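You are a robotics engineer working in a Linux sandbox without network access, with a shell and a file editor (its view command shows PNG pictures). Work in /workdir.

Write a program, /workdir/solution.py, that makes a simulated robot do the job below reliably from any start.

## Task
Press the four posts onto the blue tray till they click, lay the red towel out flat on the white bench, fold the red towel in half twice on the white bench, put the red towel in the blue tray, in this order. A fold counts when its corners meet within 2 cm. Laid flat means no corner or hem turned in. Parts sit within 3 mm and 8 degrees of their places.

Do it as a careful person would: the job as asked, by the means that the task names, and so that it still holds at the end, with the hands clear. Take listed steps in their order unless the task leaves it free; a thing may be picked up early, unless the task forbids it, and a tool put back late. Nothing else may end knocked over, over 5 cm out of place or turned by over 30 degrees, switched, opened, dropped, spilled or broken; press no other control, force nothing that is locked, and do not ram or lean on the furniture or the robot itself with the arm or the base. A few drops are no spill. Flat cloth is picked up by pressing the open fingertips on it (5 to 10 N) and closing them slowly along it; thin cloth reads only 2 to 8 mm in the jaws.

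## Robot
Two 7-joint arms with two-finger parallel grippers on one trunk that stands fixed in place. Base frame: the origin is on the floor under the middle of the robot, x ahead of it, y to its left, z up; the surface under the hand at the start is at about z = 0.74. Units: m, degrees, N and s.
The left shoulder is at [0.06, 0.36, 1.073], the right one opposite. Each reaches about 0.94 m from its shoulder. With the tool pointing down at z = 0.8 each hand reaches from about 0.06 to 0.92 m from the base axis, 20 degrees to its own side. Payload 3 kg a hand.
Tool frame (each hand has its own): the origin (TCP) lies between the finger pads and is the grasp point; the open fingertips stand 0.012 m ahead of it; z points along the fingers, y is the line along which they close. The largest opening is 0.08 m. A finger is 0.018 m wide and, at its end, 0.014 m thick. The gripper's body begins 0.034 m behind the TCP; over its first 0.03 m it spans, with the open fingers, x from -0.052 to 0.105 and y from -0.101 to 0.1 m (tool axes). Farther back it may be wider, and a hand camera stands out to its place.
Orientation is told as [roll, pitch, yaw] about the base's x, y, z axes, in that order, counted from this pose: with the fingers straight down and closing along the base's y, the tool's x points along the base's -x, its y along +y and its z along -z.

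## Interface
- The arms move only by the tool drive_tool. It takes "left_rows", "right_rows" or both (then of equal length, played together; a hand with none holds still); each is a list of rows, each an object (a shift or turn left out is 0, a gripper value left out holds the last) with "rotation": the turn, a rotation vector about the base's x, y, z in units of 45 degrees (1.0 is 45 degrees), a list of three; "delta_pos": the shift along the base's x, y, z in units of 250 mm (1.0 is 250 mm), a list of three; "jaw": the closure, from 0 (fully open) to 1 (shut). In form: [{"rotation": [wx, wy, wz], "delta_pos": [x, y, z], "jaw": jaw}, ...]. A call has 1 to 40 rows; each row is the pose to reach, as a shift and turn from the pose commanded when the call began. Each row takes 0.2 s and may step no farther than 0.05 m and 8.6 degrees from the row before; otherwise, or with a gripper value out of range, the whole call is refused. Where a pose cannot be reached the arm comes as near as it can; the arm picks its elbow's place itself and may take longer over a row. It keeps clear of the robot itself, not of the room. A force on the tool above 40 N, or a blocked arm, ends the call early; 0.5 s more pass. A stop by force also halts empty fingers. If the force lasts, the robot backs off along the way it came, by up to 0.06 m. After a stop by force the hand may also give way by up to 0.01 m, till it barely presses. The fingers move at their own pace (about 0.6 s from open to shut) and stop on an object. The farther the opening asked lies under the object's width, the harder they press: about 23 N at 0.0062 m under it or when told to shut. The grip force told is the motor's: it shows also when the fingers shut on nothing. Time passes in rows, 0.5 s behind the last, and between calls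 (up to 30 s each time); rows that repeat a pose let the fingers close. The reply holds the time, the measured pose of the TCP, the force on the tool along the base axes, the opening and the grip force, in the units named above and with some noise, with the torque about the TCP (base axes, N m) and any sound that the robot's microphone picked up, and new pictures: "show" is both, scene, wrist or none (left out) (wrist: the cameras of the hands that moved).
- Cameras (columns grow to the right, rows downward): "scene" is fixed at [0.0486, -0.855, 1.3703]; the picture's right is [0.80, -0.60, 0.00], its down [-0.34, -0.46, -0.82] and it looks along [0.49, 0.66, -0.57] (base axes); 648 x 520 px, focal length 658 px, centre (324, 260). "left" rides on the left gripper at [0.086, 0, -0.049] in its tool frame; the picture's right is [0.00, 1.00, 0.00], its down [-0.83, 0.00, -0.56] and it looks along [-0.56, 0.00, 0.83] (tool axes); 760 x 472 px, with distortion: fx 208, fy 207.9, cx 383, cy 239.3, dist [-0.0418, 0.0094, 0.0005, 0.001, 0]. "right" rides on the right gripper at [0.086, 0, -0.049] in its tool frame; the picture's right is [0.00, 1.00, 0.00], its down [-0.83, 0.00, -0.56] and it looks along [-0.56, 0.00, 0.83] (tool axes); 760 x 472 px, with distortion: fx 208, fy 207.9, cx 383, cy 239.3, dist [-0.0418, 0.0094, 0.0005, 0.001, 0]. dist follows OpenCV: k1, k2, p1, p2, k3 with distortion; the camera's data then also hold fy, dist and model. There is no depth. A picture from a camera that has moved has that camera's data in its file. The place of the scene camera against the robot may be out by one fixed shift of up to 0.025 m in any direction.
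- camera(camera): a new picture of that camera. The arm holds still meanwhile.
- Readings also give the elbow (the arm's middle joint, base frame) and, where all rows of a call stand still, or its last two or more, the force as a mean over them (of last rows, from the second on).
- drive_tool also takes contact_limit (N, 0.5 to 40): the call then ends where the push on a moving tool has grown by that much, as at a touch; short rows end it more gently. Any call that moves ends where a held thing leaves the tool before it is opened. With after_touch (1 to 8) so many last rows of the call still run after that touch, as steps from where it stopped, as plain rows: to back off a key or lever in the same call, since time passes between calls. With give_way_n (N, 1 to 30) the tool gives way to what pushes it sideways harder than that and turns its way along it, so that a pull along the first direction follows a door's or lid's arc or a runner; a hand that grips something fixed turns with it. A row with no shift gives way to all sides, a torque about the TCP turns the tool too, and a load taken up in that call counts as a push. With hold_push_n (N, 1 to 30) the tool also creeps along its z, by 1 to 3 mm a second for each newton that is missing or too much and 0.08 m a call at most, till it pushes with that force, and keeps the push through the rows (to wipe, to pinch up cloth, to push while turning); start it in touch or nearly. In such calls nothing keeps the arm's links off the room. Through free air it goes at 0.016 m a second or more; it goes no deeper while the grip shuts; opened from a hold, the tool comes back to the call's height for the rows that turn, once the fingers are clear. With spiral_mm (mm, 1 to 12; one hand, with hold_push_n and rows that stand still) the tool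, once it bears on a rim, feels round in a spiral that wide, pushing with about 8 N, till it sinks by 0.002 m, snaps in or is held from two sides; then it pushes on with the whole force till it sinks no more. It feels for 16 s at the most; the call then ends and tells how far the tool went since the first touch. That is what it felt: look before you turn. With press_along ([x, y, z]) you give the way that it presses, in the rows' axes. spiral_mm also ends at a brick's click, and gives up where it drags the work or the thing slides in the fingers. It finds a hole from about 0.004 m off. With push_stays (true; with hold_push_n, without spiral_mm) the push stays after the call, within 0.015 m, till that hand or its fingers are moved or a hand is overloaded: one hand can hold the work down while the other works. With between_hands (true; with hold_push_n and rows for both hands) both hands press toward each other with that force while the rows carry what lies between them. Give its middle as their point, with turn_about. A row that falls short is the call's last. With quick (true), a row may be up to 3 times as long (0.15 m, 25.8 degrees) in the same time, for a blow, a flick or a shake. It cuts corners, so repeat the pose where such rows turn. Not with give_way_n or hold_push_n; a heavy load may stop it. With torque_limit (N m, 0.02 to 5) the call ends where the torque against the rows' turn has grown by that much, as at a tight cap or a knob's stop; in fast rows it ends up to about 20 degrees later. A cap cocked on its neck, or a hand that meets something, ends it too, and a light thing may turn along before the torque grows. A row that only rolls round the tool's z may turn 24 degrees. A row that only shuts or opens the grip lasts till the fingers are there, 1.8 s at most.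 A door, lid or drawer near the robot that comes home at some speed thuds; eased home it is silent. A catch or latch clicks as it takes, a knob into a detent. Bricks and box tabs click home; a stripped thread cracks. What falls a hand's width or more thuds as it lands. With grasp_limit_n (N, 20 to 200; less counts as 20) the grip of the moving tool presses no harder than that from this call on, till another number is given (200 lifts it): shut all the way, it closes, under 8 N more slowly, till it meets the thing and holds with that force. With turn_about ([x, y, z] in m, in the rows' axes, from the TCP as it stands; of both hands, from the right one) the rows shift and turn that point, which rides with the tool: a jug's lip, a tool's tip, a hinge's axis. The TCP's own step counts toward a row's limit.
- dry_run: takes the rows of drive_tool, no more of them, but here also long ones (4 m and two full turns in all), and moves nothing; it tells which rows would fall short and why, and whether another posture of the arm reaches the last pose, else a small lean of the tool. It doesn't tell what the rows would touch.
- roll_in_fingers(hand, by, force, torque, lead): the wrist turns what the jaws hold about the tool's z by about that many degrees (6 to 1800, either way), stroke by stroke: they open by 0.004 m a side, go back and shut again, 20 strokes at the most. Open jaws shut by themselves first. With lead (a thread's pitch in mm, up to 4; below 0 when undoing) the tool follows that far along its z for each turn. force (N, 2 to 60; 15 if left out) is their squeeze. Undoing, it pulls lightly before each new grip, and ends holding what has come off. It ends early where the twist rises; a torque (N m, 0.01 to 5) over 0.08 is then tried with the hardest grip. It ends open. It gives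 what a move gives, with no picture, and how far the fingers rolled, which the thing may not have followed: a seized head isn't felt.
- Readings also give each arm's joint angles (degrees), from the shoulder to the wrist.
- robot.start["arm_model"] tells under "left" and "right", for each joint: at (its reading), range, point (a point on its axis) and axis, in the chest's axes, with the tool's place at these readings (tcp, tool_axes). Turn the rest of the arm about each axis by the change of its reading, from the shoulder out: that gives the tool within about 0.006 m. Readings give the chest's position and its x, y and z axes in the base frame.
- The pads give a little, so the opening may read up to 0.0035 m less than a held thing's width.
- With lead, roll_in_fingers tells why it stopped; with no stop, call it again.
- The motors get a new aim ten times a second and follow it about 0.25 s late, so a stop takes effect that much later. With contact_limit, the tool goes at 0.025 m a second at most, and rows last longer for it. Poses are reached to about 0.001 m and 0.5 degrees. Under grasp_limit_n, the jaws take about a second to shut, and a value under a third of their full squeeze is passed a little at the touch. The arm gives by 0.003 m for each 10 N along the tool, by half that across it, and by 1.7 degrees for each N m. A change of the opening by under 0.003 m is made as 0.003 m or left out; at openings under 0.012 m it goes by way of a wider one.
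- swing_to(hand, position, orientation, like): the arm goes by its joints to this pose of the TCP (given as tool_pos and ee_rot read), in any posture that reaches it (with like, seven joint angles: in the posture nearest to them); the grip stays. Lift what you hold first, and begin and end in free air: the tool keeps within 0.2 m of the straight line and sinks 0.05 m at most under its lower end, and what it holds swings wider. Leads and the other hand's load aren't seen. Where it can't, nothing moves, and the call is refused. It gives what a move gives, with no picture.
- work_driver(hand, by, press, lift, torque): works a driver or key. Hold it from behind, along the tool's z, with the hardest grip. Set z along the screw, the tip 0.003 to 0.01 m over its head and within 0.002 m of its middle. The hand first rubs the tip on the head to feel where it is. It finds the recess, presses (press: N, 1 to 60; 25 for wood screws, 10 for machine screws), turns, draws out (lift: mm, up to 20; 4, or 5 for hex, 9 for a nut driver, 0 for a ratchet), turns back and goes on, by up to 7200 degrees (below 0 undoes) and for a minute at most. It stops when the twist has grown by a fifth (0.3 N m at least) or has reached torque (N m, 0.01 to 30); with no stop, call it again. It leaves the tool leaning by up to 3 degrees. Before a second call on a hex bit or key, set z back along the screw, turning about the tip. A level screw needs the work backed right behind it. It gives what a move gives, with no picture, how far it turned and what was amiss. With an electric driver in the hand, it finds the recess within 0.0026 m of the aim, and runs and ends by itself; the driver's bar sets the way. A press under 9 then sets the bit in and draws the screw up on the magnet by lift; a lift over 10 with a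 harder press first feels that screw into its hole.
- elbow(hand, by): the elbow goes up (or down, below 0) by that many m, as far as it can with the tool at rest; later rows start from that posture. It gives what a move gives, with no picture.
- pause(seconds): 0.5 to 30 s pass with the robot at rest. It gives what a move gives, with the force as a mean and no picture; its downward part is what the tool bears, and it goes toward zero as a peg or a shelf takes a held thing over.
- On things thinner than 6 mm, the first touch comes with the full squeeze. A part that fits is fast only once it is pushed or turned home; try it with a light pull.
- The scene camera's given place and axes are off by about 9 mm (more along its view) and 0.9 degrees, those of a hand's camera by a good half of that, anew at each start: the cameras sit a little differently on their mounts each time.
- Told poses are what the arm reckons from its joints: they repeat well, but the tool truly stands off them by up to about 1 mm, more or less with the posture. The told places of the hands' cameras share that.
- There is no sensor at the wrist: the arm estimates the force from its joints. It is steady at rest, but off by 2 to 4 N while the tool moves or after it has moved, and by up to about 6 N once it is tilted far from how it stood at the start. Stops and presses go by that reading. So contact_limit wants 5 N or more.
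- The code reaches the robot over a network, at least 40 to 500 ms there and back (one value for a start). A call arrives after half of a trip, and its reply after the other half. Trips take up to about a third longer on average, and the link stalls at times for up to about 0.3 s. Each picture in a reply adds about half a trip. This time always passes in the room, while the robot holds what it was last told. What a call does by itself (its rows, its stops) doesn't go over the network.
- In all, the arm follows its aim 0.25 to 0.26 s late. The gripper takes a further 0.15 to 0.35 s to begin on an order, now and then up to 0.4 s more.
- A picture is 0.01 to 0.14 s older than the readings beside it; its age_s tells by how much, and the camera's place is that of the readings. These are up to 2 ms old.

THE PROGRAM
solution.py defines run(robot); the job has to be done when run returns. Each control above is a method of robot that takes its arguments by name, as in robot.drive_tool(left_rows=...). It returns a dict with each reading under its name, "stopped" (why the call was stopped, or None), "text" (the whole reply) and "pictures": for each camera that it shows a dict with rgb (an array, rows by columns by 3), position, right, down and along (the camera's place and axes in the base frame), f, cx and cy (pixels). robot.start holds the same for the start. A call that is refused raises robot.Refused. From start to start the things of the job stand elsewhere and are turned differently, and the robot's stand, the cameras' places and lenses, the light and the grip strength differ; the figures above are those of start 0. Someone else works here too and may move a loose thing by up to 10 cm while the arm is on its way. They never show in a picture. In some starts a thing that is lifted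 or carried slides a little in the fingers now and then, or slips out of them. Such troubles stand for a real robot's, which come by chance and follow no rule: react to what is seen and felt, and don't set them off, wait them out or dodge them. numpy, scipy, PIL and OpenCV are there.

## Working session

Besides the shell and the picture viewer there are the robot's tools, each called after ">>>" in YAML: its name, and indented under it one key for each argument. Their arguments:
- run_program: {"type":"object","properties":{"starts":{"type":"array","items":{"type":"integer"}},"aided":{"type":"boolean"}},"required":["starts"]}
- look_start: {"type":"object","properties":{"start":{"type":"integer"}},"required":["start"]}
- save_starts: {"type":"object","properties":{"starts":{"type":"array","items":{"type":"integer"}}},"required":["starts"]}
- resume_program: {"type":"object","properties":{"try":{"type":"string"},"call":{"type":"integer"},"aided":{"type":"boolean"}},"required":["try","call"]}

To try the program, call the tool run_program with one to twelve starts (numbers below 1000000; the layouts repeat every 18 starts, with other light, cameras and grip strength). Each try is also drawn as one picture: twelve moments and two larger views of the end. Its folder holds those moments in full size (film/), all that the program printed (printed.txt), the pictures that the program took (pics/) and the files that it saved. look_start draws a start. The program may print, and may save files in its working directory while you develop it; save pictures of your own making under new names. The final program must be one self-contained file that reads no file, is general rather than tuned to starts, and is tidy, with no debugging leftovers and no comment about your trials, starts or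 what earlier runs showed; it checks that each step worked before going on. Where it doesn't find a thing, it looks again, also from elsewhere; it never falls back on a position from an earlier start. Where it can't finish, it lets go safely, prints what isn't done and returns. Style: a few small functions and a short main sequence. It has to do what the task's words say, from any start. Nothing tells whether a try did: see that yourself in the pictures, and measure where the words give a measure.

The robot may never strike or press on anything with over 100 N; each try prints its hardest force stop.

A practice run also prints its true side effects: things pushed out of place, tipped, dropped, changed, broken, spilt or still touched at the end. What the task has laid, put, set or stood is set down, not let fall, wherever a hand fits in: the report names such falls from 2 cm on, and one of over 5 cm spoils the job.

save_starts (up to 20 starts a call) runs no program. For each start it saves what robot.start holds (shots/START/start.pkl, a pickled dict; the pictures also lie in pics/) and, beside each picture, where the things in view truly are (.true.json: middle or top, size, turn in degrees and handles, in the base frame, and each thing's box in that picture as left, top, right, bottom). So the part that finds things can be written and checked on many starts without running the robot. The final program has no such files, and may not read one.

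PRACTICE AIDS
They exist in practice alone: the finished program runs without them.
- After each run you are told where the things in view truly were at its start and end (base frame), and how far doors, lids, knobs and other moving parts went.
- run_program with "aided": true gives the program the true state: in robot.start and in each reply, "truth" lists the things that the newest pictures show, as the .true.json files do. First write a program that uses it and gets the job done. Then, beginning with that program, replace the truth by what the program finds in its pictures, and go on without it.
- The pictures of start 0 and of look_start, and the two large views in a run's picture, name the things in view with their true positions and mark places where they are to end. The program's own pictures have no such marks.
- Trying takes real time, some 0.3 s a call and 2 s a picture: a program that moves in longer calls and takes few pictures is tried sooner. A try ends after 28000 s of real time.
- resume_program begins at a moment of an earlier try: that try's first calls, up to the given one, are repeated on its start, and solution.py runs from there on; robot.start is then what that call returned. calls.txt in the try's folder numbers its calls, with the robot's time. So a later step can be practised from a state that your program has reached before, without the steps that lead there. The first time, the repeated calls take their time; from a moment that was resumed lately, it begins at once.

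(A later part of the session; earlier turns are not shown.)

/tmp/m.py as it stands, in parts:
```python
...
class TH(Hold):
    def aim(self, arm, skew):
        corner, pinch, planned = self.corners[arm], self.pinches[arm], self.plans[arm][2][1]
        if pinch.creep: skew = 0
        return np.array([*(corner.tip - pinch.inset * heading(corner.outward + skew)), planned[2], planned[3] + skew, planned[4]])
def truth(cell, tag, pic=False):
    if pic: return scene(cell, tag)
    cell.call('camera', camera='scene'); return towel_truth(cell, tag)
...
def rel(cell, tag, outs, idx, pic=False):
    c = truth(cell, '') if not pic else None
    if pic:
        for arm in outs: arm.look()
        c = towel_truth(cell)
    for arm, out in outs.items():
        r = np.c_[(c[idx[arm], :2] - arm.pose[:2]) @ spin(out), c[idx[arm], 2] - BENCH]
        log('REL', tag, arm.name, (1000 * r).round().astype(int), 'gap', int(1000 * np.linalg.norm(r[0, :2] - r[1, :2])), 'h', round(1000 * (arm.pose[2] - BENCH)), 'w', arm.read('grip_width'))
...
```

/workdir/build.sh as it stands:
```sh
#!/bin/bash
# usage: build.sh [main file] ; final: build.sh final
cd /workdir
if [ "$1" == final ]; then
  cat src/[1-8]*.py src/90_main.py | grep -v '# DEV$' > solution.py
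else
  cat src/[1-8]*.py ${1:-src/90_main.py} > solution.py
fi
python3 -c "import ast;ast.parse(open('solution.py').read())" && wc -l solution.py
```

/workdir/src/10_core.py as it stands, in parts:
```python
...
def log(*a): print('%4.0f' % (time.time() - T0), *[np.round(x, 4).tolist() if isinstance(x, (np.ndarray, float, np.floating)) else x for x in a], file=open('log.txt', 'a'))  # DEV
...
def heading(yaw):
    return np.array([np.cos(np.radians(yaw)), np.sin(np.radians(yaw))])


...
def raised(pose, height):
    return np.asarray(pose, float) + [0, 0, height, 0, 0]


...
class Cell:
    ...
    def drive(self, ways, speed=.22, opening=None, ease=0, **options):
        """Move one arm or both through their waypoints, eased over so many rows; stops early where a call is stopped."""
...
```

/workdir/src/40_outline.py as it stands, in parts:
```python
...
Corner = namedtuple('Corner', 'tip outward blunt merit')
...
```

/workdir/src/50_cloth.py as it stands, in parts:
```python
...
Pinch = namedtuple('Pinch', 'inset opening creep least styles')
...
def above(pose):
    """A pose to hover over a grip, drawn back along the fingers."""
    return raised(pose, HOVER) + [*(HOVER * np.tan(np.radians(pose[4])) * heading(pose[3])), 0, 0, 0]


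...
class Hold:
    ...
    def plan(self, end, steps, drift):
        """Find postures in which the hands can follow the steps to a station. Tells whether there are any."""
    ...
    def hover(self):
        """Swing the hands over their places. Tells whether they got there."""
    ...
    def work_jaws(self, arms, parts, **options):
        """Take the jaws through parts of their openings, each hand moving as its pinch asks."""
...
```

```bash
cd /workdir; cat src/20_vision.py src/30_posts.py
```

```text
# ---------------------------------------------------------------- pictures

class View:
    """A white-balanced picture and the camera that took it."""

    def __init__(self, picture, mount=np.zeros(6)):
        self.picture = picture
        rgb = cv2.GaussianBlur(picture['rgb'].astype(np.float32), (0, 0), .6) + 1
        grey = rgb[(rgb.min(2) > .65 * rgb.max(2)) & (rgb[..., 1] > 60)]
        self.rgb = rgb / np.median(grey / grey[:, 1:2], 0) if len(grey) else rgb
        self.lens = np.array([[picture['f'], 0, picture['cx']], [0, picture.get('fy', picture['f']), picture['cy']],
                              [0, 0, 1]], float)
        self.distortion = np.array(picture.get('dist', np.zeros(5)), float)
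        self.correct(mount)

    def correct(self, mount):
        """Place the camera by its told pose and a correction (shift, turn) in its own axes."""
        told = np.column_stack([self.picture[key] for key in ('right', 'down', 'along')])
        self.eye = self.picture['position'] + told @ mount[:3]
        self.axes = told @ Rotation.from_rotvec(mount[3:]).as_matrix()

    def pixels(self, points):
        local = (np.asarray(points) - self.eye) @ self.axes
        x, y = np.moveaxis(local[..., :2] / np.maximum(local[..., 2:], 1e-3), -1, 0)
        k1, k2, p1, p2, _ = self.distortion
        square = x * x + y * y
        gain = 1 + k1 * square + k2 * square ** 2
        bent = np.stack([x * gain + 2 * p1 * x * y + p2 * (square + 2 * x * x),
                         y * gain + 2 * p2 * x * y + p1 * (square + 2 * y * y)], -1)
        return bent * np.diag(self.lens)[:2] + self.lens[:2, 2]

    def spots(self, pixels, z=BENCH):
        """Where the rays through pixels meet the level z."""
        flat = cv2.undistortPoints(np.reshape(pixels, (-1, 1, 2)).astype(float), self.lens, self.distortion)[:, 0]
        rays = np.c_[flat, np.ones(len(flat))] @ self.axes.T
        return self.eye[:2] + rays[:, :2] * (z - self.eye[2]) / np.minimum(rays[:, 2:], -1e-3)

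    def sample(self, points):
        """The colours at a grid (rows, columns, 3) of points; 0 outside the picture."""
        return cv2.remap(self.rgb, self.pixels(points).astype(np.float32), None, cv2.INTER_LINEAR)

    def outlines(self, has_colour, least=25):
        mask = has_colour(cv2.resize(self.rgb, None, fx=2, fy=2)).astype(np.uint8)
        found = cv2.findContours(mask, cv2.RETR_EXTERNAL, cv2.CHAIN_APPROX_NONE)[0]
        return [outline[:, 0] / 2 - .25 for outline in found if cv2.contourArea(outline) >= 4 * least]

    def holds(self, outline):
        return outline.min() > 1 and (outline.max(0) < np.array(self.rgb.shape[1::-1]) - 2).all()


def is_yellow(rgb):
    r, g, b = np.moveaxis(rgb, -1, 0)
    return (g - b > .3 * g) & (g > .62 * r) & (r > 25) & (r > .95 * g)


def is_blue(rgb):
    r, g, b = np.moveaxis(rgb, -1, 0)
    return (b - r > .27 * b) & (b > 1.12 * g) & (b > 18)


def box_round(spots):
    """Middle, long side, short side and direction of the long side of the least rectangle round spots."""
    middle, (a, b), yaw = cv2.minAreaRect((1000 * spots).astype(np.float32))
    return np.array(middle) / 1000, max(a, b) / 1000, min(a, b) / 1000, yaw + 90 * (b > a)


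def area_of(spots):
    return cv2.contourArea((1000 * spots).astype(np.float32)) / 1e6


def rings(profile, angles=range(0, 360, 15)):
    """Points on circles (place along x, radius) about the x axis; angles count from the top."""
    return np.array([[(x, *(radius * heading(angle))[::-1]) for angle in angles] for x, radius in profile])


# A post's surface, with its socket toward +x.
POST = rings([(POST_LENGTH / 2, POST_RADIUS)] + [(-POST_LENGTH / 2 + .006 * (1 - heading(a)[1]), POST_RADIUS * heading(a)[0])
                                                 for a in (0, 20, 40, 60, 75, 90)]).reshape(-1, 3)
FAN = np.column_stack([heading(angle) for angle in range(0, 360, 15)])


def lying(post, points=POST, floor=BENCH):
    """Points of a post that lies at (x, y, direction of its socket), in the base frame."""
    return np.concatenate([points[..., :2] @ spin(post[2]).T + post[:2], points[..., 2:] + floor + POST_RADIUS], -1)


def overhang(view, outline, points):
    """By how many pixels the picture of a convex body stands out over an outline, in each direction."""
    return (view.pixels(points) @ FAN).max(0) - (outline @ FAN).max(0)


def socket_signs(view, post, floor):
    """How plainly the picture shows this post's ring, and its hole where that faces the camera."""
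    facing = int(bearing([view.eye[2] - floor, (view.eye[:2] - post[:2]) @ heading(post[2] + 90)]))
    skin = rings([(x, POST_RADIUS) for x in np.arange(.005, .0181, .0005)], range(facing - 40, facing + 41, 8))
    shade = view.sample(lying(post, skin, floor))[..., 0].mean(1) + 1
    ring = (1 - 2 * shade[5:-5] / (shade[:-10] + shade[10:])).max()
    hole = lying(post, rings([(POST_LENGTH / 2, .002)]), floor)
    shown = unit(view.eye - hole[0, 0])[:2] @ heading(post[2])
    darkness = 1 - view.sample(hole)[..., 0].mean() / np.median(shade)
    return min(ring, .04), np.clip(shown - .15, 0, .3) * (darkness - .18 - .4 * shown)


def find_posts(cell, view):
    """The posts that lie in full view, as (pose, outline, how sure its direction is)."""
    found = []
    for outline in filter(view.holds, view.outlines(is_yellow)):
        middle, length, _, yaw = box_round(view.spots(outline, BENCH + POST_RADIUS))
        if not .04 < length < .11 or cell.clearance(np.r_[middle, BENCH + .03]) < -.012 or middle[1] < cell.tray[1] - .3:
            continue
        if any(np.linalg.norm(view.spots(outline, TRAY_RIM + .03) - cell.pins()[pin], axis=1).min() < .016 for pin in cell.fitted):
            continue
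        floor = floor_at(cell, middle)
        fits = [least_squares(lambda post: overhang(view, outline, lying(post, floor=floor)), [*middle, yaw + flip],
                              x_scale=[.001, .001, 3], max_nfev=12) for flip in (0, 180)]
        signs = [sum(socket_signs(view, fit.x, floor)) - .15 * fit.fun.std() for fit in fits]
        best = fits[int(np.argmax(signs))]
        size = np.linalg.norm(np.ptp(outline, axis=0))
        if best.fun.std() < .3 + .022 * size and abs(best.fun.mean()) < .6 + .03 * size:
            found.append((best.x, outline, abs(signs[0] - signs[1])))
    return found


def floor_at(cell, spot):
    return TRAY_FLOOR if cell.tray is not None and cell.beside_tray(spot) < 0 else BENCH


def find_tray(view):
    """The tray's middle and the direction of its short sides, or None."""
    for outline in sorted(view.outlines(is_blue, 800), key=len, reverse=True):
        spots = view.spots(outline, TRAY_RIM - .004)
        middle, length, width, yaw = box_round(spots)
        if np.abs([width, length] - 2 * TRAY_HALF).max() < .028 and area_of(spots) > .75 * length * width:
            return np.array([*middle, yaw + 90])
    return None


def find_leaflet(view):
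    """The middle of the leaflet's foot and the way it leans, from the two blue figures low on it; or None."""
    figures = []
    for outline in filter(view.holds, view.outlines(is_blue, 80)):
        spots = view.spots(outline, BENCH + .055)
        if .004 < area_of(spots) < .04:
            moments = cv2.moments(outline.astype(np.float32))
            figures.append(view.spots([moments['m10'] / moments['m00'], moments['m01'] / moments['m00']], BENCH + .055)[0])
    for left, right in sorted(itertools.permutations(figures, 2), key=lambda pair: pair[0][0] + pair[1][0]):
        yaw = wrap(bearing(left - right) - 90)
        if abs(np.linalg.norm(left - right) - .202) < .018 and abs(yaw) < 30:
            return np.array([*((left + right) / 2 - .035 * heading(yaw)), yaw])
    return None


def level_grid(xs, ys, z=BENCH):
    return np.stack(np.meshgrid(xs, ys, [z], indexing='ij'), -1)[:, :, 0]


def find_front(view, y):
    """The x of the bench's front edge near y: the first long, sharp step from the dark floor to the bright top."""
    xs = np.arange(.2, .62, .002)
    shade = np.log(view.sample(level_grid(xs, np.arange(y - .25, y + .25, .004)))[..., 1] + 5)
    smooth = cv2.blur(shade, (9, 3))
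    grain = cv2.blur(np.abs(shade - cv2.blur(shade, (5, 5))), (9, 3))
    plain = np.median(smooth - 8 * grain, axis=1)
    seen = np.median(shade, axis=1) > np.log(6)
    return xs[4 + np.argmax((plain[8:] - plain[:-8]) * seen[:-8])]


def find_end(cell, view):
    """The y of the bench's left edge, by the wall: the sharpest step into shade there."""
    ys = cell.tray[1] + BENCH_LEFT + np.arange(-.04, .2, .002)
    shade = np.log(view.sample(level_grid(cell.front + np.arange(.03, .45, .004), ys))[..., 1] + 5)
    steps = np.median(np.where(shade[:, 6:] > np.log(6), shade[:, :-6] - shade[:, 6:], 0), axis=0)
    log('end', ys[3 + steps.argmax()], steps.max())  # DEV
    return ys[3 + steps.argmax()] if steps.max() > .12 else cell.end


def find_pin(view, guess):
    """The place of the bare pin near a guess: a grey disc amid the blue. Or None."""
    steps = np.arange(-32, 33) * .0005
    r, _, b = np.moveaxis(view.sample(level_grid(guess[0] + steps, guess[1] + steps, PIN_TOP - .002)), -1, 0)
    blue = np.clip((b - r) / (b + 1) / .45, 0, 1).astype(np.float32)
    radii = np.hypot(*np.meshgrid(steps[17:-17], steps[17:-17]))
    disc, ring = radii < .0038, (radii > .0045) & (radii < .007)
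    match = cv2.matchTemplate(blue, (ring / ring.sum() - disc / disc.sum()).astype(np.float32), cv2.TM_CCORR)
    log('pin match', match.max())  # DEV
    return guess + steps[15:-15][list(np.unravel_index(match.argmax(), match.shape))] if match.max() > .36 else None


def shows_yellow(view, points):
    """Whether a post's colour fills the places of a grid of points in the picture."""
    return np.mean(is_yellow(view.sample(points))) > .9


def find_heap(cell, view):
    """The spots that the crumpled towel covers, as a tree to search; or None."""
    spots = level_grid(cell.front + np.arange(0, BENCH_DEPTH, .004), np.arange(cell.tray[1], cell.end, .004), BENCH + .015)
    r, g, _ = np.moveaxis(view.sample(spots), -1, 0)
    red = cv2.morphologyEx(((r > 1.6 * g) & (r > 20)).astype(np.uint8), cv2.MORPH_OPEN, np.ones((2, 2)))
    red = cv2.morphologyEx(red, cv2.MORPH_CLOSE, np.ones((7, 7))) > 0
    return cKDTree(spots[red][:, :2]) if red.any() else None


def calibrate(cell, views):
    """Correct the mounts of the hands' cameras so that all their views agree on where the posts lie."""
    arms = list(views)
    sights = [(arms.index(arm), view, *sight) for arm in arms for view in views[arm] for sight in find_posts(cell, view)]
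    posts, matched = [], []
    for camera, view, post, outline, _ in sorted(sights, key=lambda sight: -sight[4]):
        gaps = [np.linalg.norm(post[:2] - known[:2]) for known in posts]
        if min(gaps, default=1) > .03:
            posts.append(post)
            gaps.append(0)
        matched.append((camera, view, int(np.argmin(gaps)), outline))

    def errors(x):
        parts = [x[:12] / np.tile([.004, .004, .006, .006, .006, .006], 2)]
        for camera, view, index, outline in matched:
            view.correct(x[6 * camera:6 * camera + 6])
            ahead, behind = overhang(view, outline, lying(x[12 + 3 * index:15 + 3 * index])).reshape(2, -1)
            parts += [ahead - behind, .2 * (ahead + behind - np.mean(ahead + behind))]
        return np.concatenate(parts)

    scale = np.r_[np.tile([.001] * 3 + [.003] * 3, 2), np.tile([.001, .001, 3], len(posts))]
    x = least_squares(errors, np.r_[np.zeros(12), np.ravel(posts)], loss='soft_l1', x_scale=scale, max_nfev=25).x
    for camera, arm in enumerate(arms):
        arm.mount = x[6 * camera:6 * camera + 6]
        for view in views[arm]:
            view.correct(arm.mount)
    counts = np.bincount([index for _, _, index, _ in matched], minlength=len(posts))
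    log('calibrated', x[:12], counts, x[12:].reshape(-1, 3))  # DEV
    return [x[12 + 3 * index:15 + 3 * index] for index in np.argsort(-counts)[:4] if counts[index] > 1]


# ---------------------------------------------------------------- looking round

def first(things):
    return next((thing for thing in things if thing is not None), None)


def overviews(arm, ys):
    """Pictures from high over the front of the bench, taken as they are asked for."""
    for y in ys:
        if arm.swing([[(.42, y, 1.08, 0, 15)]]) is not None:
            yield arm.look()


def locate_tray(cell):
    """Look for the tray with the right hand, from over its last place and then from elsewhere."""
    for view in overviews(cell.right, np.array([0, .15, -.15, .3]) + (-.3 if cell.tray is None else cell.tray[1])):
        tray, cell.leaflet = find_tray(view), first([find_leaflet(view), cell.leaflet])
        if tray is not None:
            if cell.tray is not None:
                tray[2] = cell.tray[2] + wrap(2 * (tray[2] - cell.tray[2])) / 2
            cell.tray = tray
            log('tray', tray, 'leaflet', cell.leaflet)  # DEV
            return view
    raise Unfinished('the tray was not found')


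def survey(cell):
    """Find the tray, the leaflet and the bench's edge, and correct both cameras on the posts."""
    views = [View(cell.robot.start['pictures'][name]) for name in ('right', 'left', 'scene')]
    cell.tray, cell.leaflet = first(map(find_tray, views)), first(map(find_leaflet, views[:2]))
    if cell.tray is not None:
        cell.left.park()
    view = locate_tray(cell)
    if cell.leaflet is None:
        closer = (cell.right.look_at(cell.tray[:2] + [.2, y], .4) for y in (.1, 0))
        cell.leaflet = first(map(find_leaflet, filter(None, closer)))
    cell.front, cell.end = find_front(view, cell.tray[1] + .2), cell.tray[1] + BENCH_LEFT
    x, y = np.mean([post[:2] for post, _, _ in find_posts(cell, view)] or [cell.tray[:2] + [0, .3]], 0)
    views = {}
    for arm in (cell.left, cell.right):
        arm.other.park()
        views[arm] = list(overviews(arm, [y + .1 * arm.side]))
        for yaw, tilt, z in ((-60, 10, .92), (60, 10, .92), (0, 30, 1.0)):
            ways = [[(*([min(x, reach), y] + .03 * heading(yaw)), z, yaw, tilt)] for reach in (.62, .55, .48)]
            if arm.swing(ways, extra=[0, 1, 2]) is not None:
                views[arm].append(arm.look())
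    cell.loose = calibrate(cell, views)
    cell.heap = first(find_heap(cell, view) for view in views[cell.left])
    locate_tray(cell)


# ---------------------------------------------------------------- the posts

# A lying post is taken with the hand leaning toward its socket; a quarter turn then stands it on the socket.
PICK_TILT, FIT_TILT = -27, 63
GRIP_HEIGHT, GRIP_BACK, POST_OPENING = 0.0165, 0.0065, 0.042
AXIS_OFFSET, SOCKET_DROP = GRIP_HEIGHT - POST_RADIUS, GRIP_BACK + POST_LENGTH / 2
# Grips are (tilt, turn from the post's axis); a post that is hemmed in is taken by its ends.
FIT_GRIP, ANY_GRIP = [(PICK_TILT, 0)], list(itertools.product((10, -10, -27, 30), (0, 180)))
END_GRIP = list(itertools.product((0, 20, -20), (90, -90)))


def way_down(pose):
    return [raised(pose, height) for height in (.15, .07, 0)]


def way_to_post(cell, post, tilt=PICK_TILT, flip=0):
    spot = post[:2] - GRIP_BACK * heading(post[2]) * abs(heading(flip)[0])
    return way_down([*spot, floor_at(cell, post[:2]) + GRIP_HEIGHT, post[2] + flip, tilt])


def opening_for(flip):
    return POST_OPENING if abs(heading(flip)[0]) > .5 else .074


def holds_post(arm):
    return arm.read('grip_force') > 5 and arm.read('grip_width') > .0155


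def take_post(cell, arm, post, way):
    """Go down a way and take the post, if it still lies there as believed. Tells whether it is held."""
    opening = opening_for(way[0, 3] - post[2])
    arm.move(way[1:2], opening=opening)
    view, floor = arm.look(), floor_at(cell, post[:2])
    core = rings([(x, .6 * POST_RADIUS) for x in np.linspace(-.023, .025, 9)], (-90, 0, 90))
    there = shows_yellow(view, lying(post, core, floor))
    log('there', there, socket_signs(view, post + [0, 0, 180], floor))  # DEV
    if there and socket_signs(view, post + [0, 0, 180], floor)[1] > .02:
        cell.loose.append(post + [0, 0, 180])
    elif there:
        arm.move([raised(way[2], .028)])
        if not arm.move(way[2:], contact_limit=12)['stopped']:
            arm.set_jaws([0, 0])
        if not holds_post(arm):
            arm.set_jaws([opening])
    arm.move(way[:1], speed=.15)
    return holds_post(arm)


def lay_post_down(cell, arm, tilt, flip):
    """Lay the held post on a free spot, turned so that the right hand can take it well. Returns its pose."""
    spots = level_grid(cell.front + np.arange(.08, .34, .04), cell.tray[1] + np.arange(.1, .7, .04))[..., :2].reshape(-1, 2)
    room = np.min([cell.beside_tray(spots), cell.from_heap(spots),
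                   *(np.linalg.norm(spots - post[:2], axis=1) for post in cell.loose)], 0)
    reach = np.abs(np.linalg.norm(spots - cell.right.shoulder, axis=1) - .55)
    for spot in spots[np.argsort(.1 * reach - np.minimum(room, .09))[:16]]:
        picks = [way_to_post(cell, np.array([*spot, yaw])) for yaw in range(0, 360, 30)]
        handy = cell.right.plan(picks, swing=False, worst=1, opening=POST_OPENING, alone=True)
        ways = [way_to_post(cell, np.array([*spot, way[0, 3]]), tilt, flip) for _, _, way in handy]
        way = arm.swing(ways, worst=1.5, opening=opening_for(flip)) if ways else None
        if way is not None:
            arm.move([raised(way[2], .045)])
            arm.move(way[2:], contact_limit=12)
            arm.set_jaws([opening_for(flip) - .012, opening_for(flip)])
            arm.move(way[:1])
            return np.array([*spot, way[0, 3] - flip])
    raise Unfinished('there is no room to lay a post down')


def held_offset(arm, view):
    """Where the held post stands from the TCP; None if it has slid or leans, or shows its hole."""
    pose = arm.pose
    top = pose[2] + POST_LENGTH - SOCKET_DROP - .006
    for outline in view.outlines(is_yellow, 600):
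        middle, length, width, _ = box_round(view.spots(outline, top))
        if np.linalg.norm(middle - pose[:2]) < .02: log('held', (middle - pose[:2]) @ spin(pose[3]), length, width)  # DEV
        crown = level_grid(middle[0] + np.linspace(-.004, .004, 5), middle[1] + np.linspace(-.004, .004, 5), top)
        if np.linalg.norm(middle - pose[:2] + AXIS_OFFSET * heading(pose[3])) < .0045 and length < 1.15 * width:
            shade = view.sample(crown)[..., 0]
            return middle - pose[:2] if shade.min() > .6 * shade.max() and shows_yellow(view, crown) else None
    return None


def push_home(arm, seat):
    """Lower the post over its pin, feeling for the pin if it lands on it, and press. Tells whether it clicked."""
    arm.move([raised(seat, .04), raised(seat, .022)], speed=.1)
    replies = [arm.move([raised(seat, .005)], speed=.02, contact_limit=8)]
    feel = {'spiral_mm': 4} if arm.pose[2] > seat[2] + .009 else {}
    for options in ({'hold_push_n': 22, **feel}, {'hold_push_n': 30}):
        if not any('snap' in reply.get('heard', '') for reply in replies) and (feel or arm.pose[2] > seat[2] - .008):
            replies.append(arm.cell.call('drive_tool', right_rows=[{}] * 7, press_along=[0, 0, -1], **options))
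            feel = {}
    return any('snap' in reply.get('heard', '') for reply in replies)


def fit_post(cell, index):
    """Press the post in the right hand onto a pin. Tells whether it clicked home."""
    arm = cell.right
    for _ in range(2):
        guess, ways = cell.pins()[index], []
        for yaw in range(0, 360, 10):
            seat = np.array([*(guess + AXIS_OFFSET * heading(yaw)), TRAY_RIM + SOCKET_DROP, yaw, FIT_TILT])
            beside = seat + [*(.045 * heading(yaw)), .04, 0, 0]
            ways.append([raised(beside, .1), beside, raised(seat, .04), seat])
        way = arm.swing(ways, opening=.034)
        if way is None or not holds_post(arm):
            return False
        arm.move(way[1:2])
        view = arm.look()
        pin, offset = find_pin(view, guess), held_offset(arm, view)
        log('pin', pin, guess, offset)  # DEV
        clicked = pin is not None and offset is not None and push_home(arm, np.array([*(pin - offset), *way[-1, 2:]]))
        if clicked:
            arm.set_jaws([.034, .034])
            cell.fitted.append(index)
            cell.tray[:2] += (pin - guess) / 2
        arm.move([[*arm.pose[:2], way[1, 2], *way[1, 3:]], way[0]], speed=.12)
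        if clicked or offset is None:
            return clicked
        locate_tray(cell)
    return False


def reach_for_post(cell):
    """Swing over the nearest post that can be taken for fitting, else over one that can be taken at all."""
    posts = sorted(cell.loose, key=lambda post: np.linalg.norm(post[:2] - cell.right.shoulder))
    for grips, arm in [(FIT_GRIP, cell.right), *itertools.product((ANY_GRIP, END_GRIP), (cell.right, cell.left))]:
        options = {'worst': 1.3 if grips is FIT_GRIP else 2.5, 'opening': opening_for(grips[0][1])}
        for post in posts:
            cell.loose = [other for other in posts if other is not post]
            ways = [way_to_post(cell, post, *grip) for grip in grips]
            if arm.plan(ways, swing=False, alone=True, **options):
                arm.other.park()
                way = arm.swing(ways, **options)
                if way is not None:
                    return arm, post, way, grips is FIT_GRIP
    raise Unfinished(f'{4 - len(cell.fitted)} of the posts could not be found or reached')


def look_for_posts(cell, last):
    """Look at the loose posts afresh: from close over a spot, and from further round if some are missing."""
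    sights = []
    cell.left.park()
    rounds = [(cell.tray[:2] + shift, .36) for shift in ((0, .25), (0, 0), (-.1, .4), (.15, .35))]
    for spot, distance in [(last, .26), *rounds]:
        view = cell.right.look_at(spot, distance, yaws=(-30, 0, 30))
        sights += find_posts(cell, view) if view else []
        cell.loose = []
        for post, _, _ in sorted(sights, key=lambda sight: -len(sight[1])):
            if all(np.linalg.norm(post[:2] - known[:2]) > .018 for known in cell.loose):
                cell.loose.append(post)
        if len(cell.loose) + len(cell.fitted) >= 4:
            break
    log('posts', np.array(cell.loose))  # DEV


def fit_posts(cell):
    """Press the four posts home, the far pins first. A post that lies unhandily is first laid elsewhere."""
    last = cell.tray[:2] + [0, .25]
    for _ in range(18):
        if len(cell.loose) + len(cell.fitted) < 4:
            look_for_posts(cell, last)
        arm, post, way, for_fitting = reach_for_post(cell)
        last = post[:2]
        if take_post(cell, arm, post, way) and for_fitting:
            bare = set(range(4)) - set(cell.fitted)
            fit_post(cell, max(bare, key=lambda index: np.linalg.norm(cell.pins()[index] - arm.shoulder)))
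        if holds_post(arm):
            cell.loose.append(lay_post_down(cell, arm, way[0, 4], way[0, 3] - post[2]))
        if len(cell.fitted) == 4:
            return
    raise Unfinished(f'{4 - len(cell.fitted)} of the posts could not be fitted')
```

```bash
cd /workdir; cat dev/z60.py | sed -n 100,220p; diff dev/z50.py src/50_cloth.py; ls runs | tail -20; ls runs/040_start1; cat runs/040_start1/printed.txt | head -40
```

```text
        if hold:
            return hold
    return None


def spread_towel(cell, spot):
    """Lay the towel out flat. Hung by one corner it shows the opposite one; hung by these two, it shows the others."""
    shunned = []
    for attempt in range(14):
        towel = look_at_towel(cell, spot)
        corners = towel.as_rectangle(TOWEL, .022)
        if corners and max(corner.blunt for corner in corners) < .013:
            return towel
        hold = hold_by_pair(cell, towel, .54 - .015 * attempt) or hold_by_one(cell, towel, shunned)
        if hold is None:
            break
        spot = towel.middle
        if hold.take():
            if hold.follow(hold.poses(hold.stations[:6]), .22) and len(hold.grips) == 2:
                hold.stretch()
            hold.follow(hold.poses(hold.stations[5:]))
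            hold.let_go(hold.grips)
            spot = hold.stations[-1, :2] - (.16 if len(hold.grips) == 2 else .28) * heading(hold.stations[-1, 3])
        else:
            shunned += [corner.tip for corner in hold.corners.values()]
    raise Unfinished('the towel could not be laid flat')


def meet_corners(hold):
    """Bring each held corner down on the corner that lies below it, as its hand's camera shows that."""
    ways = {}
    for arm, (pose,) in hold.poses(hold.stations[-1:]).items():
        outward = hold.corners[arm].outward + hold.stations[-1, 3] - hold.start[3]
        below = Outline(hold.cell, arm.look(), pose[:2]).corner_near(pose[:2] + hold.pinch.inset * heading(outward), outward, .09)
        log('BELOW', arm.name, below and below.tip, below and below.tip - pose[:2] - hold.pinch.inset * heading(outward), below and below.blunt)  # DEV
        if below:
            pose = np.array([*(below.tip - .9 * hold.pinch.inset * heading(outward)), *pose[2:]])
        ways[arm] = [pose + [*(-.025 * heading(hold.stations[-1, 3])), .035, 0, 0], pose]
    towel_truth(hold.cell, 'below')  # DEV
    return hold.follow(ways, .1)


def fold_towel(cell, towel, size, pinch):
    """Fold the towel across its length: hang it by a short side, lay its lower half and bring that side over."""
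    folded = np.array([size[1] / 2, size[0]])
    steps = doubling(size[1] - .7 * pinch.inset)
    for _ in range(3):
        corners = towel.as_rectangle(size, .035)
        hold = corners and best_hold([option for pair in (corners[:2], corners[2:])
                                      for option in two_handed(cell, towel, pair, pinch, folded, steps)], steps, CAMERA_OUT, 12)
        if not hold:
            return None
        if hold.take():
            held = hold.follow(hold.poses(hold.stations[:6]), .22)
            scene(cell, 'hung')  # DEV
            held &= hold.follow(hold.poses(hold.stations[6:-1]), .14)
            held &= meet_corners(hold)
            hold.let_go(hold.grips)
            towel = look_at_towel(cell, hold.stations[-1, :2] - .45 * folded[0] * heading(hold.stations[-1, 3]), .3)
            return towel if held and towel.as_rectangle(folded, .035) else None
        towel = look_at_towel(cell, towel.middle)
    return None


4,12c4,10
< # How far inside a corner the TCP stands, how wide the jaws open, and the least that they read on all layers.
< # Fingers that start on the cloth take its top layer only; those that start beside it scoop up all layers.
< Pinch = namedtuple('Pinch', 'inset opening least')
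< TOP_LAYER, ONE_LAYER = Pinch(.02, .04, .0007), Pinch(.021, .054, .0007)
< TWO_LAYERS, FOUR_LAYERS = Pinch(.031, .072, .003), Pinch(.022, .06, .006)
< # Ways to set a hand on a corner: its turn from the corner's direction, its added tilt, and their cost.
< ANY_WAY = [(flip + skew, 0, abs(skew) / 25) for flip in (0, 180) for skew in (0, -30, 30, -60, 60)]
< CAMERA_OUT = [(180 + skew, tilt, abs(skew) / 30 - tilt / 30) for skew in (0, 25, -25, 45) for tilt in (0, -15)]
< ALONG_EDGE = [(90, 0, 0), (-90, 0, 0)]
---
> # A pinch has the TCP so far inside the rim, opens the jaws so wide, moves inward so far while they shut and must then
> # read at least so much. Its styles are the hand's turn from the rim's outward direction, its added tilt and their cost.
> # Fingers that start on the cloth take its top layer only; one that starts beside it scoops up all layers.
> Pinch = namedtuple('Pinch', 'inset opening creep least styles')
> CORNER_PINCH = Pinch(.02, .04, 0, .0007, [(flip + skew, 0, abs(skew) / 25) for flip in (0, 180) for skew in (0, -30, 30, -60, 60)])
> EDGE_PINCH = Pinch(.014, .038, 0, .0007, [(180, 0, 0), (180, -12, .5), (0, 0, .5), (0, 12, 1)])
> EDGE_SCOOP = Pinch(.018, .052, .024, .003, [(turn, tilt, abs(tilt) / 20) for turn in (-90, 90) for tilt in (0, -15, 15)])
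36,43c34,35
< def doubling(length):
<     """Steps that lay the lower half of a hanging towel out backward, and bring the held edge forward over it."""
<     return [(-.09, length + .02), (-.05, length - .02), (.005, length - .05), (length / 2 + .005, length / 2 - .025),
<             (.1, .105), (0, .008)]
< 
< 
< def course(start, end, steps):
<     """The stations from a grip on the bench up, round and through the steps; the sixth is the first step."""
---
> def course(start, end, steps, drift):
>     """The stations from a grip on the bench up, round and through the steps; the seventh is the first step."""
45c37,38
<     return np.array([*np.linspace(start + [0, 0, .04, 0], lay[0], 6), *lay[1:]])
---
>     lifted = start + [drift, drift, 1, 0] * (lay[0] - start)
>     return np.array([start + [0, 0, .04, 0], *np.linspace(lifted, lay[0], 6), *lay[1:]])
50,52c43,45
<     added = np.array([0, 0, 0, 0, grip[4] - leaning(arm, grip[:2], 0, grip[3])[4]])
<     return [leaning(arm, [x, y] + spin(facing - start[3]) @ (grip - added)[:2] - spin(facing - start[3]) @ start[:2],
<                     height, grip[3] + facing - start[3]) + added for x, y, height, facing in stations]
---
>     added = [0, 0, 0, 0, grip[4] - leaning(arm, grip[:2], 0, grip[3])[4]]
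>     return [leaning(arm, [x, y] + spin(facing - start[3]) @ (grip[:2] - start[:2]), height, grip[3] + facing - start[3]) + added
>             for x, y, height, facing in stations]
55,56c48,49
< def plan_together(choices, opening):
<     """From each arm's (ways, extra costs), the cheapest plans on which the arms keep clear of each other; or None."""
---
> def plan_together(choices):
>     """From each arm's (ways, extra costs, opening), the cheapest plans on which the arms keep apart; or None."""
58c51
<     for arm, (ways, extra) in choices.items():
---
>     for arm, (ways, extra, opening) in choices.items():
78,79c71,72
<         g = np.linalg.norm(ours[:, :, None] - theirs[:, None], axis=3) - radii[:, None] - radii; near.append((round(g.min(), 3), np.array(np.unravel_index(g.argmin(), g.shape)).tolist(), len(g), round(one[0], 1), round(other[0], 1), one[2][1, 3:].round().tolist(), other[2][1, 3:].round().tolist(), one[1].round().tolist(), other[1].round().tolist()))  # DEV
<     log('TOO NEAR', near[0], '\n   ', max(near))  # DEV
---
>         g = gap_between(ours, theirs, radii); near.append((round(g.min(), 3), int(g.argmin()), len(g), round(one[0], 1), round(other[0], 1), one[2][1, 3:].round().tolist(), other[2][1, 3:].round().tolist()))  # DEV
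>     log('TOO NEAR', near[0], max(near))  # DEV
84c77
<     """One hand or two at corners of the towel, and the course along which they are to carry it."""
---
>     """One hand or two at the towel's rim, each with its pinch, and the course along which they are to carry it."""
86,89c79,83
<     def __init__(self, cell, corners, facing, pinch):
<         self.cell, self.corners, self.pinch = cell, corners, pinch
<         self.spots = {arm: corner.tip - pinch.inset * heading(corner.outward) for arm, corner in corners.items()}
<         self.flanks = {arm: np.copysign(1, wrap(corner.outward - facing)) for arm, corner in corners.items()}
---
>     def __init__(self, cell, places, facing):
>         self.cell = cell
>         self.corners, self.pinches = ({arm: place[part] for arm, place in places.items()} for part in (0, 1))
>         self.spots = {arm: corner.tip - (pinch.inset + pinch.creep) * heading(corner.outward)
>                       for arm, (corner, pinch) in places.items()}
93c87
<     def plan(self, end, steps, styles):
---
>     def plan(self, end, steps, drift):
95,96c89,90
<         self.stations, choices = course(self.start, end, steps), {}
<         for arm, spot in self.spots.items():
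---
>         self.stations, choices = course(self.start, end, steps, drift), {}
>         for arm, pinch in self.pinches.items():
98,99c92,93
<             for turn, tilt, _ in styles:
<                 grip = leaning(arm, spot, 0, self.corners[arm].outward + self.flanks[arm] * turn) + [0, 0, 0, 0, tilt]
---
>             for turn, tilt, _ in pinch.styles:
>                 grip = leaning(arm, self.spots[arm], 0, self.corners[arm].outward + turn) + [0, 0, 0, 0, tilt]
102,103c96,97
<             choices[arm] = ways, [cost for _, _, cost in styles]
<         self.plans = plan_together(choices, self.pinch.opening)
---
>             choices[arm] = ways, [cost for _, _, cost in pinch.styles], pinch.opening
>         self.plans = plan_together(choices)
108c102
<         """Swing the hands over their corners. Tells whether they got there."""
---
>         """Swing the hands over their places. Tells whether they got there."""
116d109
<         self.rehearse()
119,126d111
<     def rehearse(self):
<         rows = {}
<         for arm, (_, _, way) in self.plans.items():
<             place, axes = arm.origin
<             turns = Rotation.from_matrix(tool_axes(way[1:]) @ axes.T).as_rotvec(degrees=True) / 45
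<             rows[f'{arm.name}_rows'] = [{'delta_pos': s.tolist(), 'rotation': t.tolist()} for s, t in zip((way[1:, :3] - place) / .25, turns)]
<         r = self.cell.robot.dry_run(**rows); log('DRY', {k: v for k, v in r.items() if not k.startswith(('left_', 'right_', 'chest', 'truth'))})
< 
128,129c113,114
<         """The grip on a hand's corner as a close look shows it; None if the towel has been moved."""
<         corner, planned = self.corners[arm], self.plans[arm][2][1]
---
>         """The grip on a hand's place as a close look shows it; None if the towel has been moved."""
>         corner, pinch, planned = self.corners[arm], self.pinches[arm], self.plans[arm][2][1]
131c116,119
<         tip = (seen.corner_near(corner.tip, corner.outward, .03) or corner).tip
---
>         if pinch is CORNER_PINCH:
>             tip = (seen.corner_near(corner.tip, corner.outward, .03) or corner).tip
>         else:
>             tip, skew = seen.edge_near(corner.tip, corner.outward), 0
136c124
<         return np.array([*(tip - self.pinch.inset * heading(corner.outward + skew)), planned[2], planned[3] + skew, planned[4]])
---
>         return np.array([*(tip - pinch.inset * heading(corner.outward + skew)), planned[2], planned[3] + skew, planned[4]])
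138,140c126,134
<     def work_jaws(self, arms, openings, **options):
<         rows = [{'jaw': float(1 - opening / MAX_OPENING)} for opening in openings]
<         self.cell.call('drive_tool', **{f'{arm.name}_rows': rows for arm in arms}, **options)
---
>     def work_jaws(self, arms, parts, **options):
>         """Take the jaws through parts of their openings, each hand moving as its pinch asks."""
>         rows = {}
>         for arm in arms:
>             pinch, turn = self.pinches[arm], arm.pose[3] - self.plans[arm][2][1, 3]
>             way = pinch.creep * heading(self.corners[arm].outward + turn)
>             rows[f'{arm.name}_rows'] = [{'jaw': float(1 - part * pinch.opening / MAX_OPENING),
>                                          'delta_pos': [*((part - parts[0]) * way / .25).tolist(), 0.0]} for part in parts]
>         self.cell.call('drive_tool', **rows, **options)
143c137
<         return self.pinch.least < arm.read('grip_width') < .02
---
>         return self.pinches[arm].least < arm.read('grip_width') < .02
147c141
<         waiting, opening = list(self.plans), self.pinch.opening
---
>         waiting = list(self.plans)
152,155c146,149
<             self.cell.drive({arm: [raised(grip, .035)] for arm, grip in grips.items()}, opening=opening)
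<             self.cell.drive({arm: [raised(grip, .006)] for arm, grip in grips.items()}, speed=.08)
<             self.work_jaws(grips, [opening] * 5 + [*np.linspace(opening, 0, 8), 0], hold_push_n=7)
<             if any(arm.read('grip_force') < 15 for arm in grips):
---
>             self.work_jaws(grips, [1])
>             self.cell.drive({arm: [raised(grip, .03), raised(grip, .006)] for arm, grip in grips.items()}, speed=.1)
>             self.work_jaws(grips, [1] * 4 + [*np.linspace(1, 0, 9), 0], hold_push_n=7)
>             if any(arm.read('grip_force') < 8 for arm in grips):
157c151
<             self.cell.drive({arm: [raised(grip, .012)] for arm, grip in grips.items()}, speed=.06)
---
>             self.cell.drive({arm: [raised(arm.pose, .012)] for arm in grips}, speed=.06)
161d154
<                 self.grips = {arm: np.array([*arm.pose[:2], *plan[2][1, 2:]]) for arm, plan in self.plans.items()}
168c161
<     def settle_grips(self, slack=.003):
---
>     def settle_grips(self, slack=.002):
170,175c163,165
<         span = np.linalg.norm(np.ptp([arm.pose[:2] for arm in self.grips], axis=0))
<         for arm, grip in self.grips.items():
<             grip[:2] = self.start[:2] + unit(self.spots[arm] - self.start[:2]) * (span - slack) / 2
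< 
<     def poses(self, stations):
<         return {arm: carried(arm, grip, self.start, stations) for arm, grip in self.grips.items()}
---
>         span = np.linalg.norm(np.ptp([arm.pose[:2] for arm in self.plans], axis=0))
>         self.grips = {arm: np.array([*(self.start[:2] + unit(self.spots[arm] - self.start[:2]) * (span - slack) / 2), *way[1, 2:]])
>                       for arm, (_, _, way) in self.plans.items()}
177c167
<     def follow(self, ways, speed=.16):
---
>     def follow(self, stations, speed=.16):
178a169
>         ways = {arm: carried(arm, grip, self.start, stations) for arm, grip in self.grips.items()}
192,196c183
<         """Open the jaws, pressing lightly to smooth the pleat, and lift the hands off."""
<         if arms and press:
<             self.work_jaws(arms, [0] * 5 + [*np.linspace(.012, self.pinch.opening - .012, 6)], hold_push_n=3)
<         elif arms:
<             self.cell.drive({arm: [raised(arm.pose, -.004)] for arm in arms}, opening=self.pinch.opening)
---
>         """Open the jaws, if need be pressing lightly to smooth the pleat, and lift the hands off."""
197a185
>             self.work_jaws(arms, *([[0] * 4 + [*np.linspace(.3, .9, 5)]] if press else [[.6]]), **({'hold_push_n': 3} if press else {}))
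024_start1
025_start1
026_start1
027_start1
028_start1
029_start1
030_start1
031_start1
032_start1
033_start1
034_start1
035_start1
036_start1
037_start1
038_start1
039_start1
040_start1
041_start1
042_start1
043_start1
calls.txt
film
film.png
log.txt
p001_right.pkl
p002_left.pkl
p003_scene.pkl
p004_scene.pkl
p005_right.pkl
p006_left.pkl
p007_left.pkl
pics
printed.txt
solution.py
```

View /workdir/start0/pics/000_scene.png

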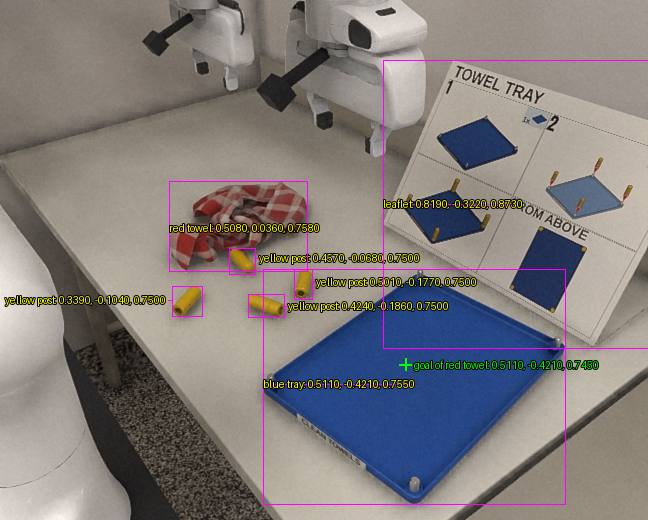

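View /workdir/runs/040_start1/film.png

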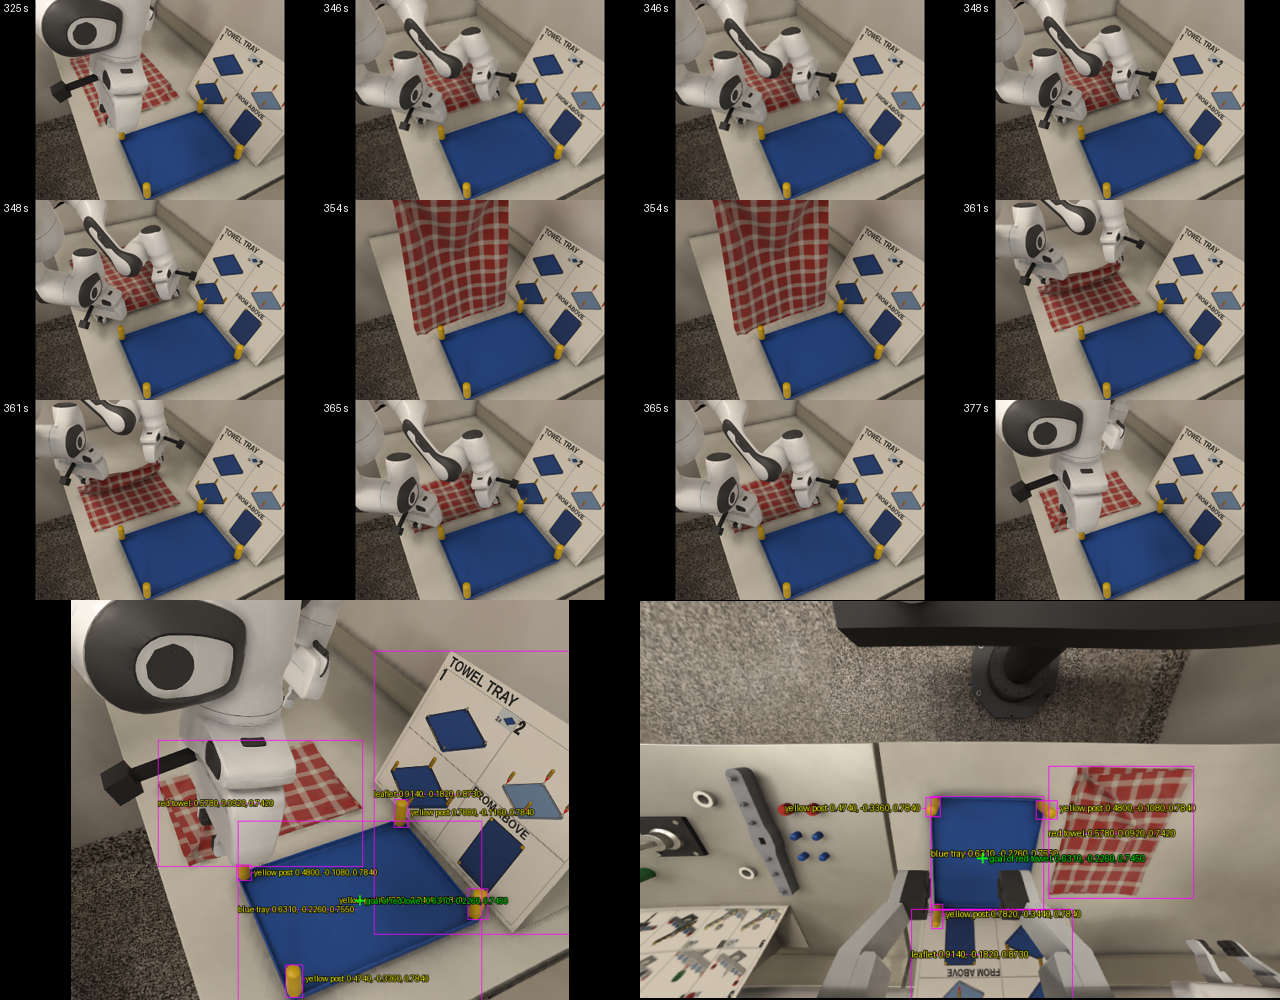

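```bash
cd /workdir; cat runs/040_start1/log.txt | grep -E "TOWEL|PINCH|SHIFT" | cut -c1-250; cat shots/1/pics/000_scene.true.json | head -150 | tr -d ' \n' | cut -c1-3000
```

```text
   1 TOWEL  [[0.762, 0.512, 0.747], [0.416, 0.498, 0.745], [0.423, -0.009, 0.749], [0.772, 0.007, 0.741]] 0.97 0.752 {}
  73 PINCH ['right', 'left'] [0.0025, 0.0018]
  75 TOWEL taken [[0.762, 0.506, 0.747], [0.411, 0.489, 0.745], [0.43, -0.006, 0.771], [0.771, 0.006, 0.757]] 0.94 0.771 {}
 107 TOWEL hung [[0.75, -0.064, 0.771], [0.403, -0.083, 0.781], [0.415, -0.085, 1.27], [0.754, -0.077, 1.267]] 0.1 1.27 {}
 140 TOWEL below [[0.752, -0.033, 0.741], [0.402, -0.028, 0.741], [0.417, 0.115, 0.868], [0.757, 0.125, 0.851]] 0.56 0.868 {}
 140 SHIFT right [-0.0094, -0.0409]
 140 SHIFT left [-0.0066, -0.0558]
 161 TOWEL placed [[0.754, -0.036, 0.741], [0.401, -0.031, 0.741], [0.407, -0.026, 0.772], [0.749, -0.033, 0.757]] 0.49 0.772 {'03': 17, '12': 32}
 198 TOWEL END [[0.754, -0.036, 0.741], [0.401, -0.031, 0.741], [0.403, -0.027, 0.761], [0.746, -0.037, 0.745]] 0.5 0.761 {'03': 9, '12': 20}
{"time_s":0.0,"things":[{"name":"bluetray","centre":[0.63,-0.227,0.755],"size":[0.25,0.33,0.03],"yaw":88.0,"tilt":0,"foot_top_z":[0.74,0.77],"box":[217,282,534,520]},{"name":"yellowpost","centre":[0.491,0.0,0.75],"size":[0.021,0.021,0.056],"yaw":-133.0,"tilt":90,"foot_top_z":[0.74,0.761],"box":[195,288,223,323]},{"name":"yellowpost","centre":[0.749,0.073,0.75],"size":[0.021,0.021,0.056],"yaw":139.0,"tilt":90,"foot_top_z":[0.74,0.761],"box":[327,219,362,236]},{"name":"yellowpost","centre":[0.622,0.064,0.75],"size":[0.021,0.021,0.056],"yaw":-41.0,"tilt":90,"foot_top_z":[0.74,0.761],"box":[256,244,293,262]},{"name":"yellowpost","centre":[0.4,-0.058,0.75],"size":[0.021,0.021,0.056],"yaw":81.0,"tilt":90,"foot_top_z":[0.74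,0.761],"box":[147,338,167,377]},{"name":"redtowel","centre":[0.621,0.287,0.761],"corners":[[0.543,0.383,0.741],[0.527,0.169,0.751],[0.756,0.262,0.741],[0.659,0.435,0.76]],"top_z":0.813,"own_corners":[[0.538,0.173,0.741],[0.605,0.211,0.742],[0.756,0.262,0.741],[0.588,0.446,0.741]],"lies_open":0.24,"box":[170,129,301,234]},{"name":"whitebench","top":[0.693,0.17,0.74],"size":[1.23,0.676],"yaw":90.0},{"name":"toweltray","top":[0.63,-0.227,0.745],"size":[0.244,0.324],"yaw":88.0},{"name":"leaflet","centre":[0.914,-0.182,0.873],"size":[0.42,0.193,0.265],"yaw":-89.0,"tilt":0,"foot_top_z":[0.74,1.005],"box":[394,66,648,434]}]}
```

```bash
cd /workdir; cat >> dev/x6.py <<'E'
def lab1(cell, plan=((0, .012, .06, 5), (1, .012, .06, 5), (0, .017, .07, 5), (1, .017, .07, 5))):
    R, L = cell.right, cell.left
    styles = [(f, t, abs(t) / 30 + (f == 0)) for t in (0, -15, 15, -25, 25) for f in (180, 0)]
    for which, inset, opening, force in plan:
        idx, out = ([1, 2], -136) if which else ([0, 3], -46)
        c = truth(cell, 'start'); outs = {R: out}; ix = {R: idx}
        hold = TH(cell, {R: (Corner(c[idx, :2].mean(0), out, 0, 1), Pinch(inset, opening, 0, .0005, styles))}, out)
        assert hold.plan(hold.start, [(.03, .1), (0, .004)], 0)
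        assert hold.hover()
        grips = {a: hold.aim(a, 0) for a in outs}
        log('REL ----', which, inset, opening, grips[R])
        hold.work_jaws(grips, [1])
        cell.drive({arm: [raised(grip, .03), raised(grip, .002)] for arm, grip in grips.items()}, speed=.1); rel(cell, 'before', outs, ix)
        hold.work_jaws(grips, [1] * 4 + [*np.linspace(1, 0, 9), 0], hold_push_n=force); rel(cell, 'closed', outs, ix, True)
        back = np.r_[-heading(out), 0, 0, 0]
        cell.drive({a: [raised(g, .02), raised(g, .09) + .03 * back] for a, g in grips.items()}, speed=.1); rel(cell, 'lifted', outs, ix, True)
        cell.drive({a: [raised(g, .03) + .01 * back, raised(g, .003)] for a, g in grips.items()}, speed=.1)
        hold.work_jaws(grips, [.6]); cell.drive({a: [raised(g, .05)] for a, g in grips.items()}, speed=.1); rel(cell, 'away', outs, ix, True)
        cell.drive({a: [above(g)] for a, g in grips.items()})
E
echo "lab1, {}" > dev/queue; cat dev/x_base.py dev/x6.py > /tmp/m.py; ./build.sh /tmp/m.py
```

```text
1394 solution.py
```

>>> resume_program:
  try: "040_start1"
  call: 184
  aided: true

```text
start 1: the program ran to its end; ended at 456 s after 57 calls; force stops 1, the hardest at 40 N; side effects: none; picture: runs/044_start1/film.png
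truly, at the start (base frame, m): blue tray middle [0.63, -0.227, 0.755], turned 88.0 degrees; yellow post middle [0.491, 0.0, 0.75], turned -133.0 degrees; yellow post middle [0.749, 0.073, 0.75], turned 139.0 degrees; yellow post middle [0.622, 0.064, 0.75], turned -41.0 degrees; yellow post middle [0.4, -0.058, 0.75], turned 81.0 degrees; red towel middle [0.621, 0.287, 0.761], its own corners [[0.538, 0.173, 0.741], [0.605, 0.211, 0.742], [0.756, 0.262, 0.741], [0.588, 0.446, 0.741]], 24% lying open; white bench top [0.693, 0.17, 0.74], turned 90.0 degrees; towel tray top [0.63, -0.227, 0.745], turned 88.0 degrees; leaflet middle [0.914, -0.182, 0.873], turned -89.0 degrees
truly, at the end (base frame, m): blue tray middle [0.631, -0.226, 0.755], turned 89.0 degrees; yellow post middle [0.782, -0.344, 0.784], turned -139.0 degrees; yellow post middle [0.474, -0.336, 0.784], turned 48.0 degrees; yellow post middle [0.48, -0.108, 0.784], turned 119.0 degrees; yellow post middle [0.788, -0.116, 0.784], turned 138.0 degrees; red towel middle [0.577, 0.086, 0.743], its own corners [[0.748, -0.041, 0.745], [0.408, -0.03, 0.741], [0.39, -0.011, 0.753], [0.741, -0.041, 0.746]], 48% lying open; white bench top [0.693, 0.17, 0.74], turned 90.0 degrees; towel tray top [0.631, -0.226, 0.745], turned 89.0 degrees
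```

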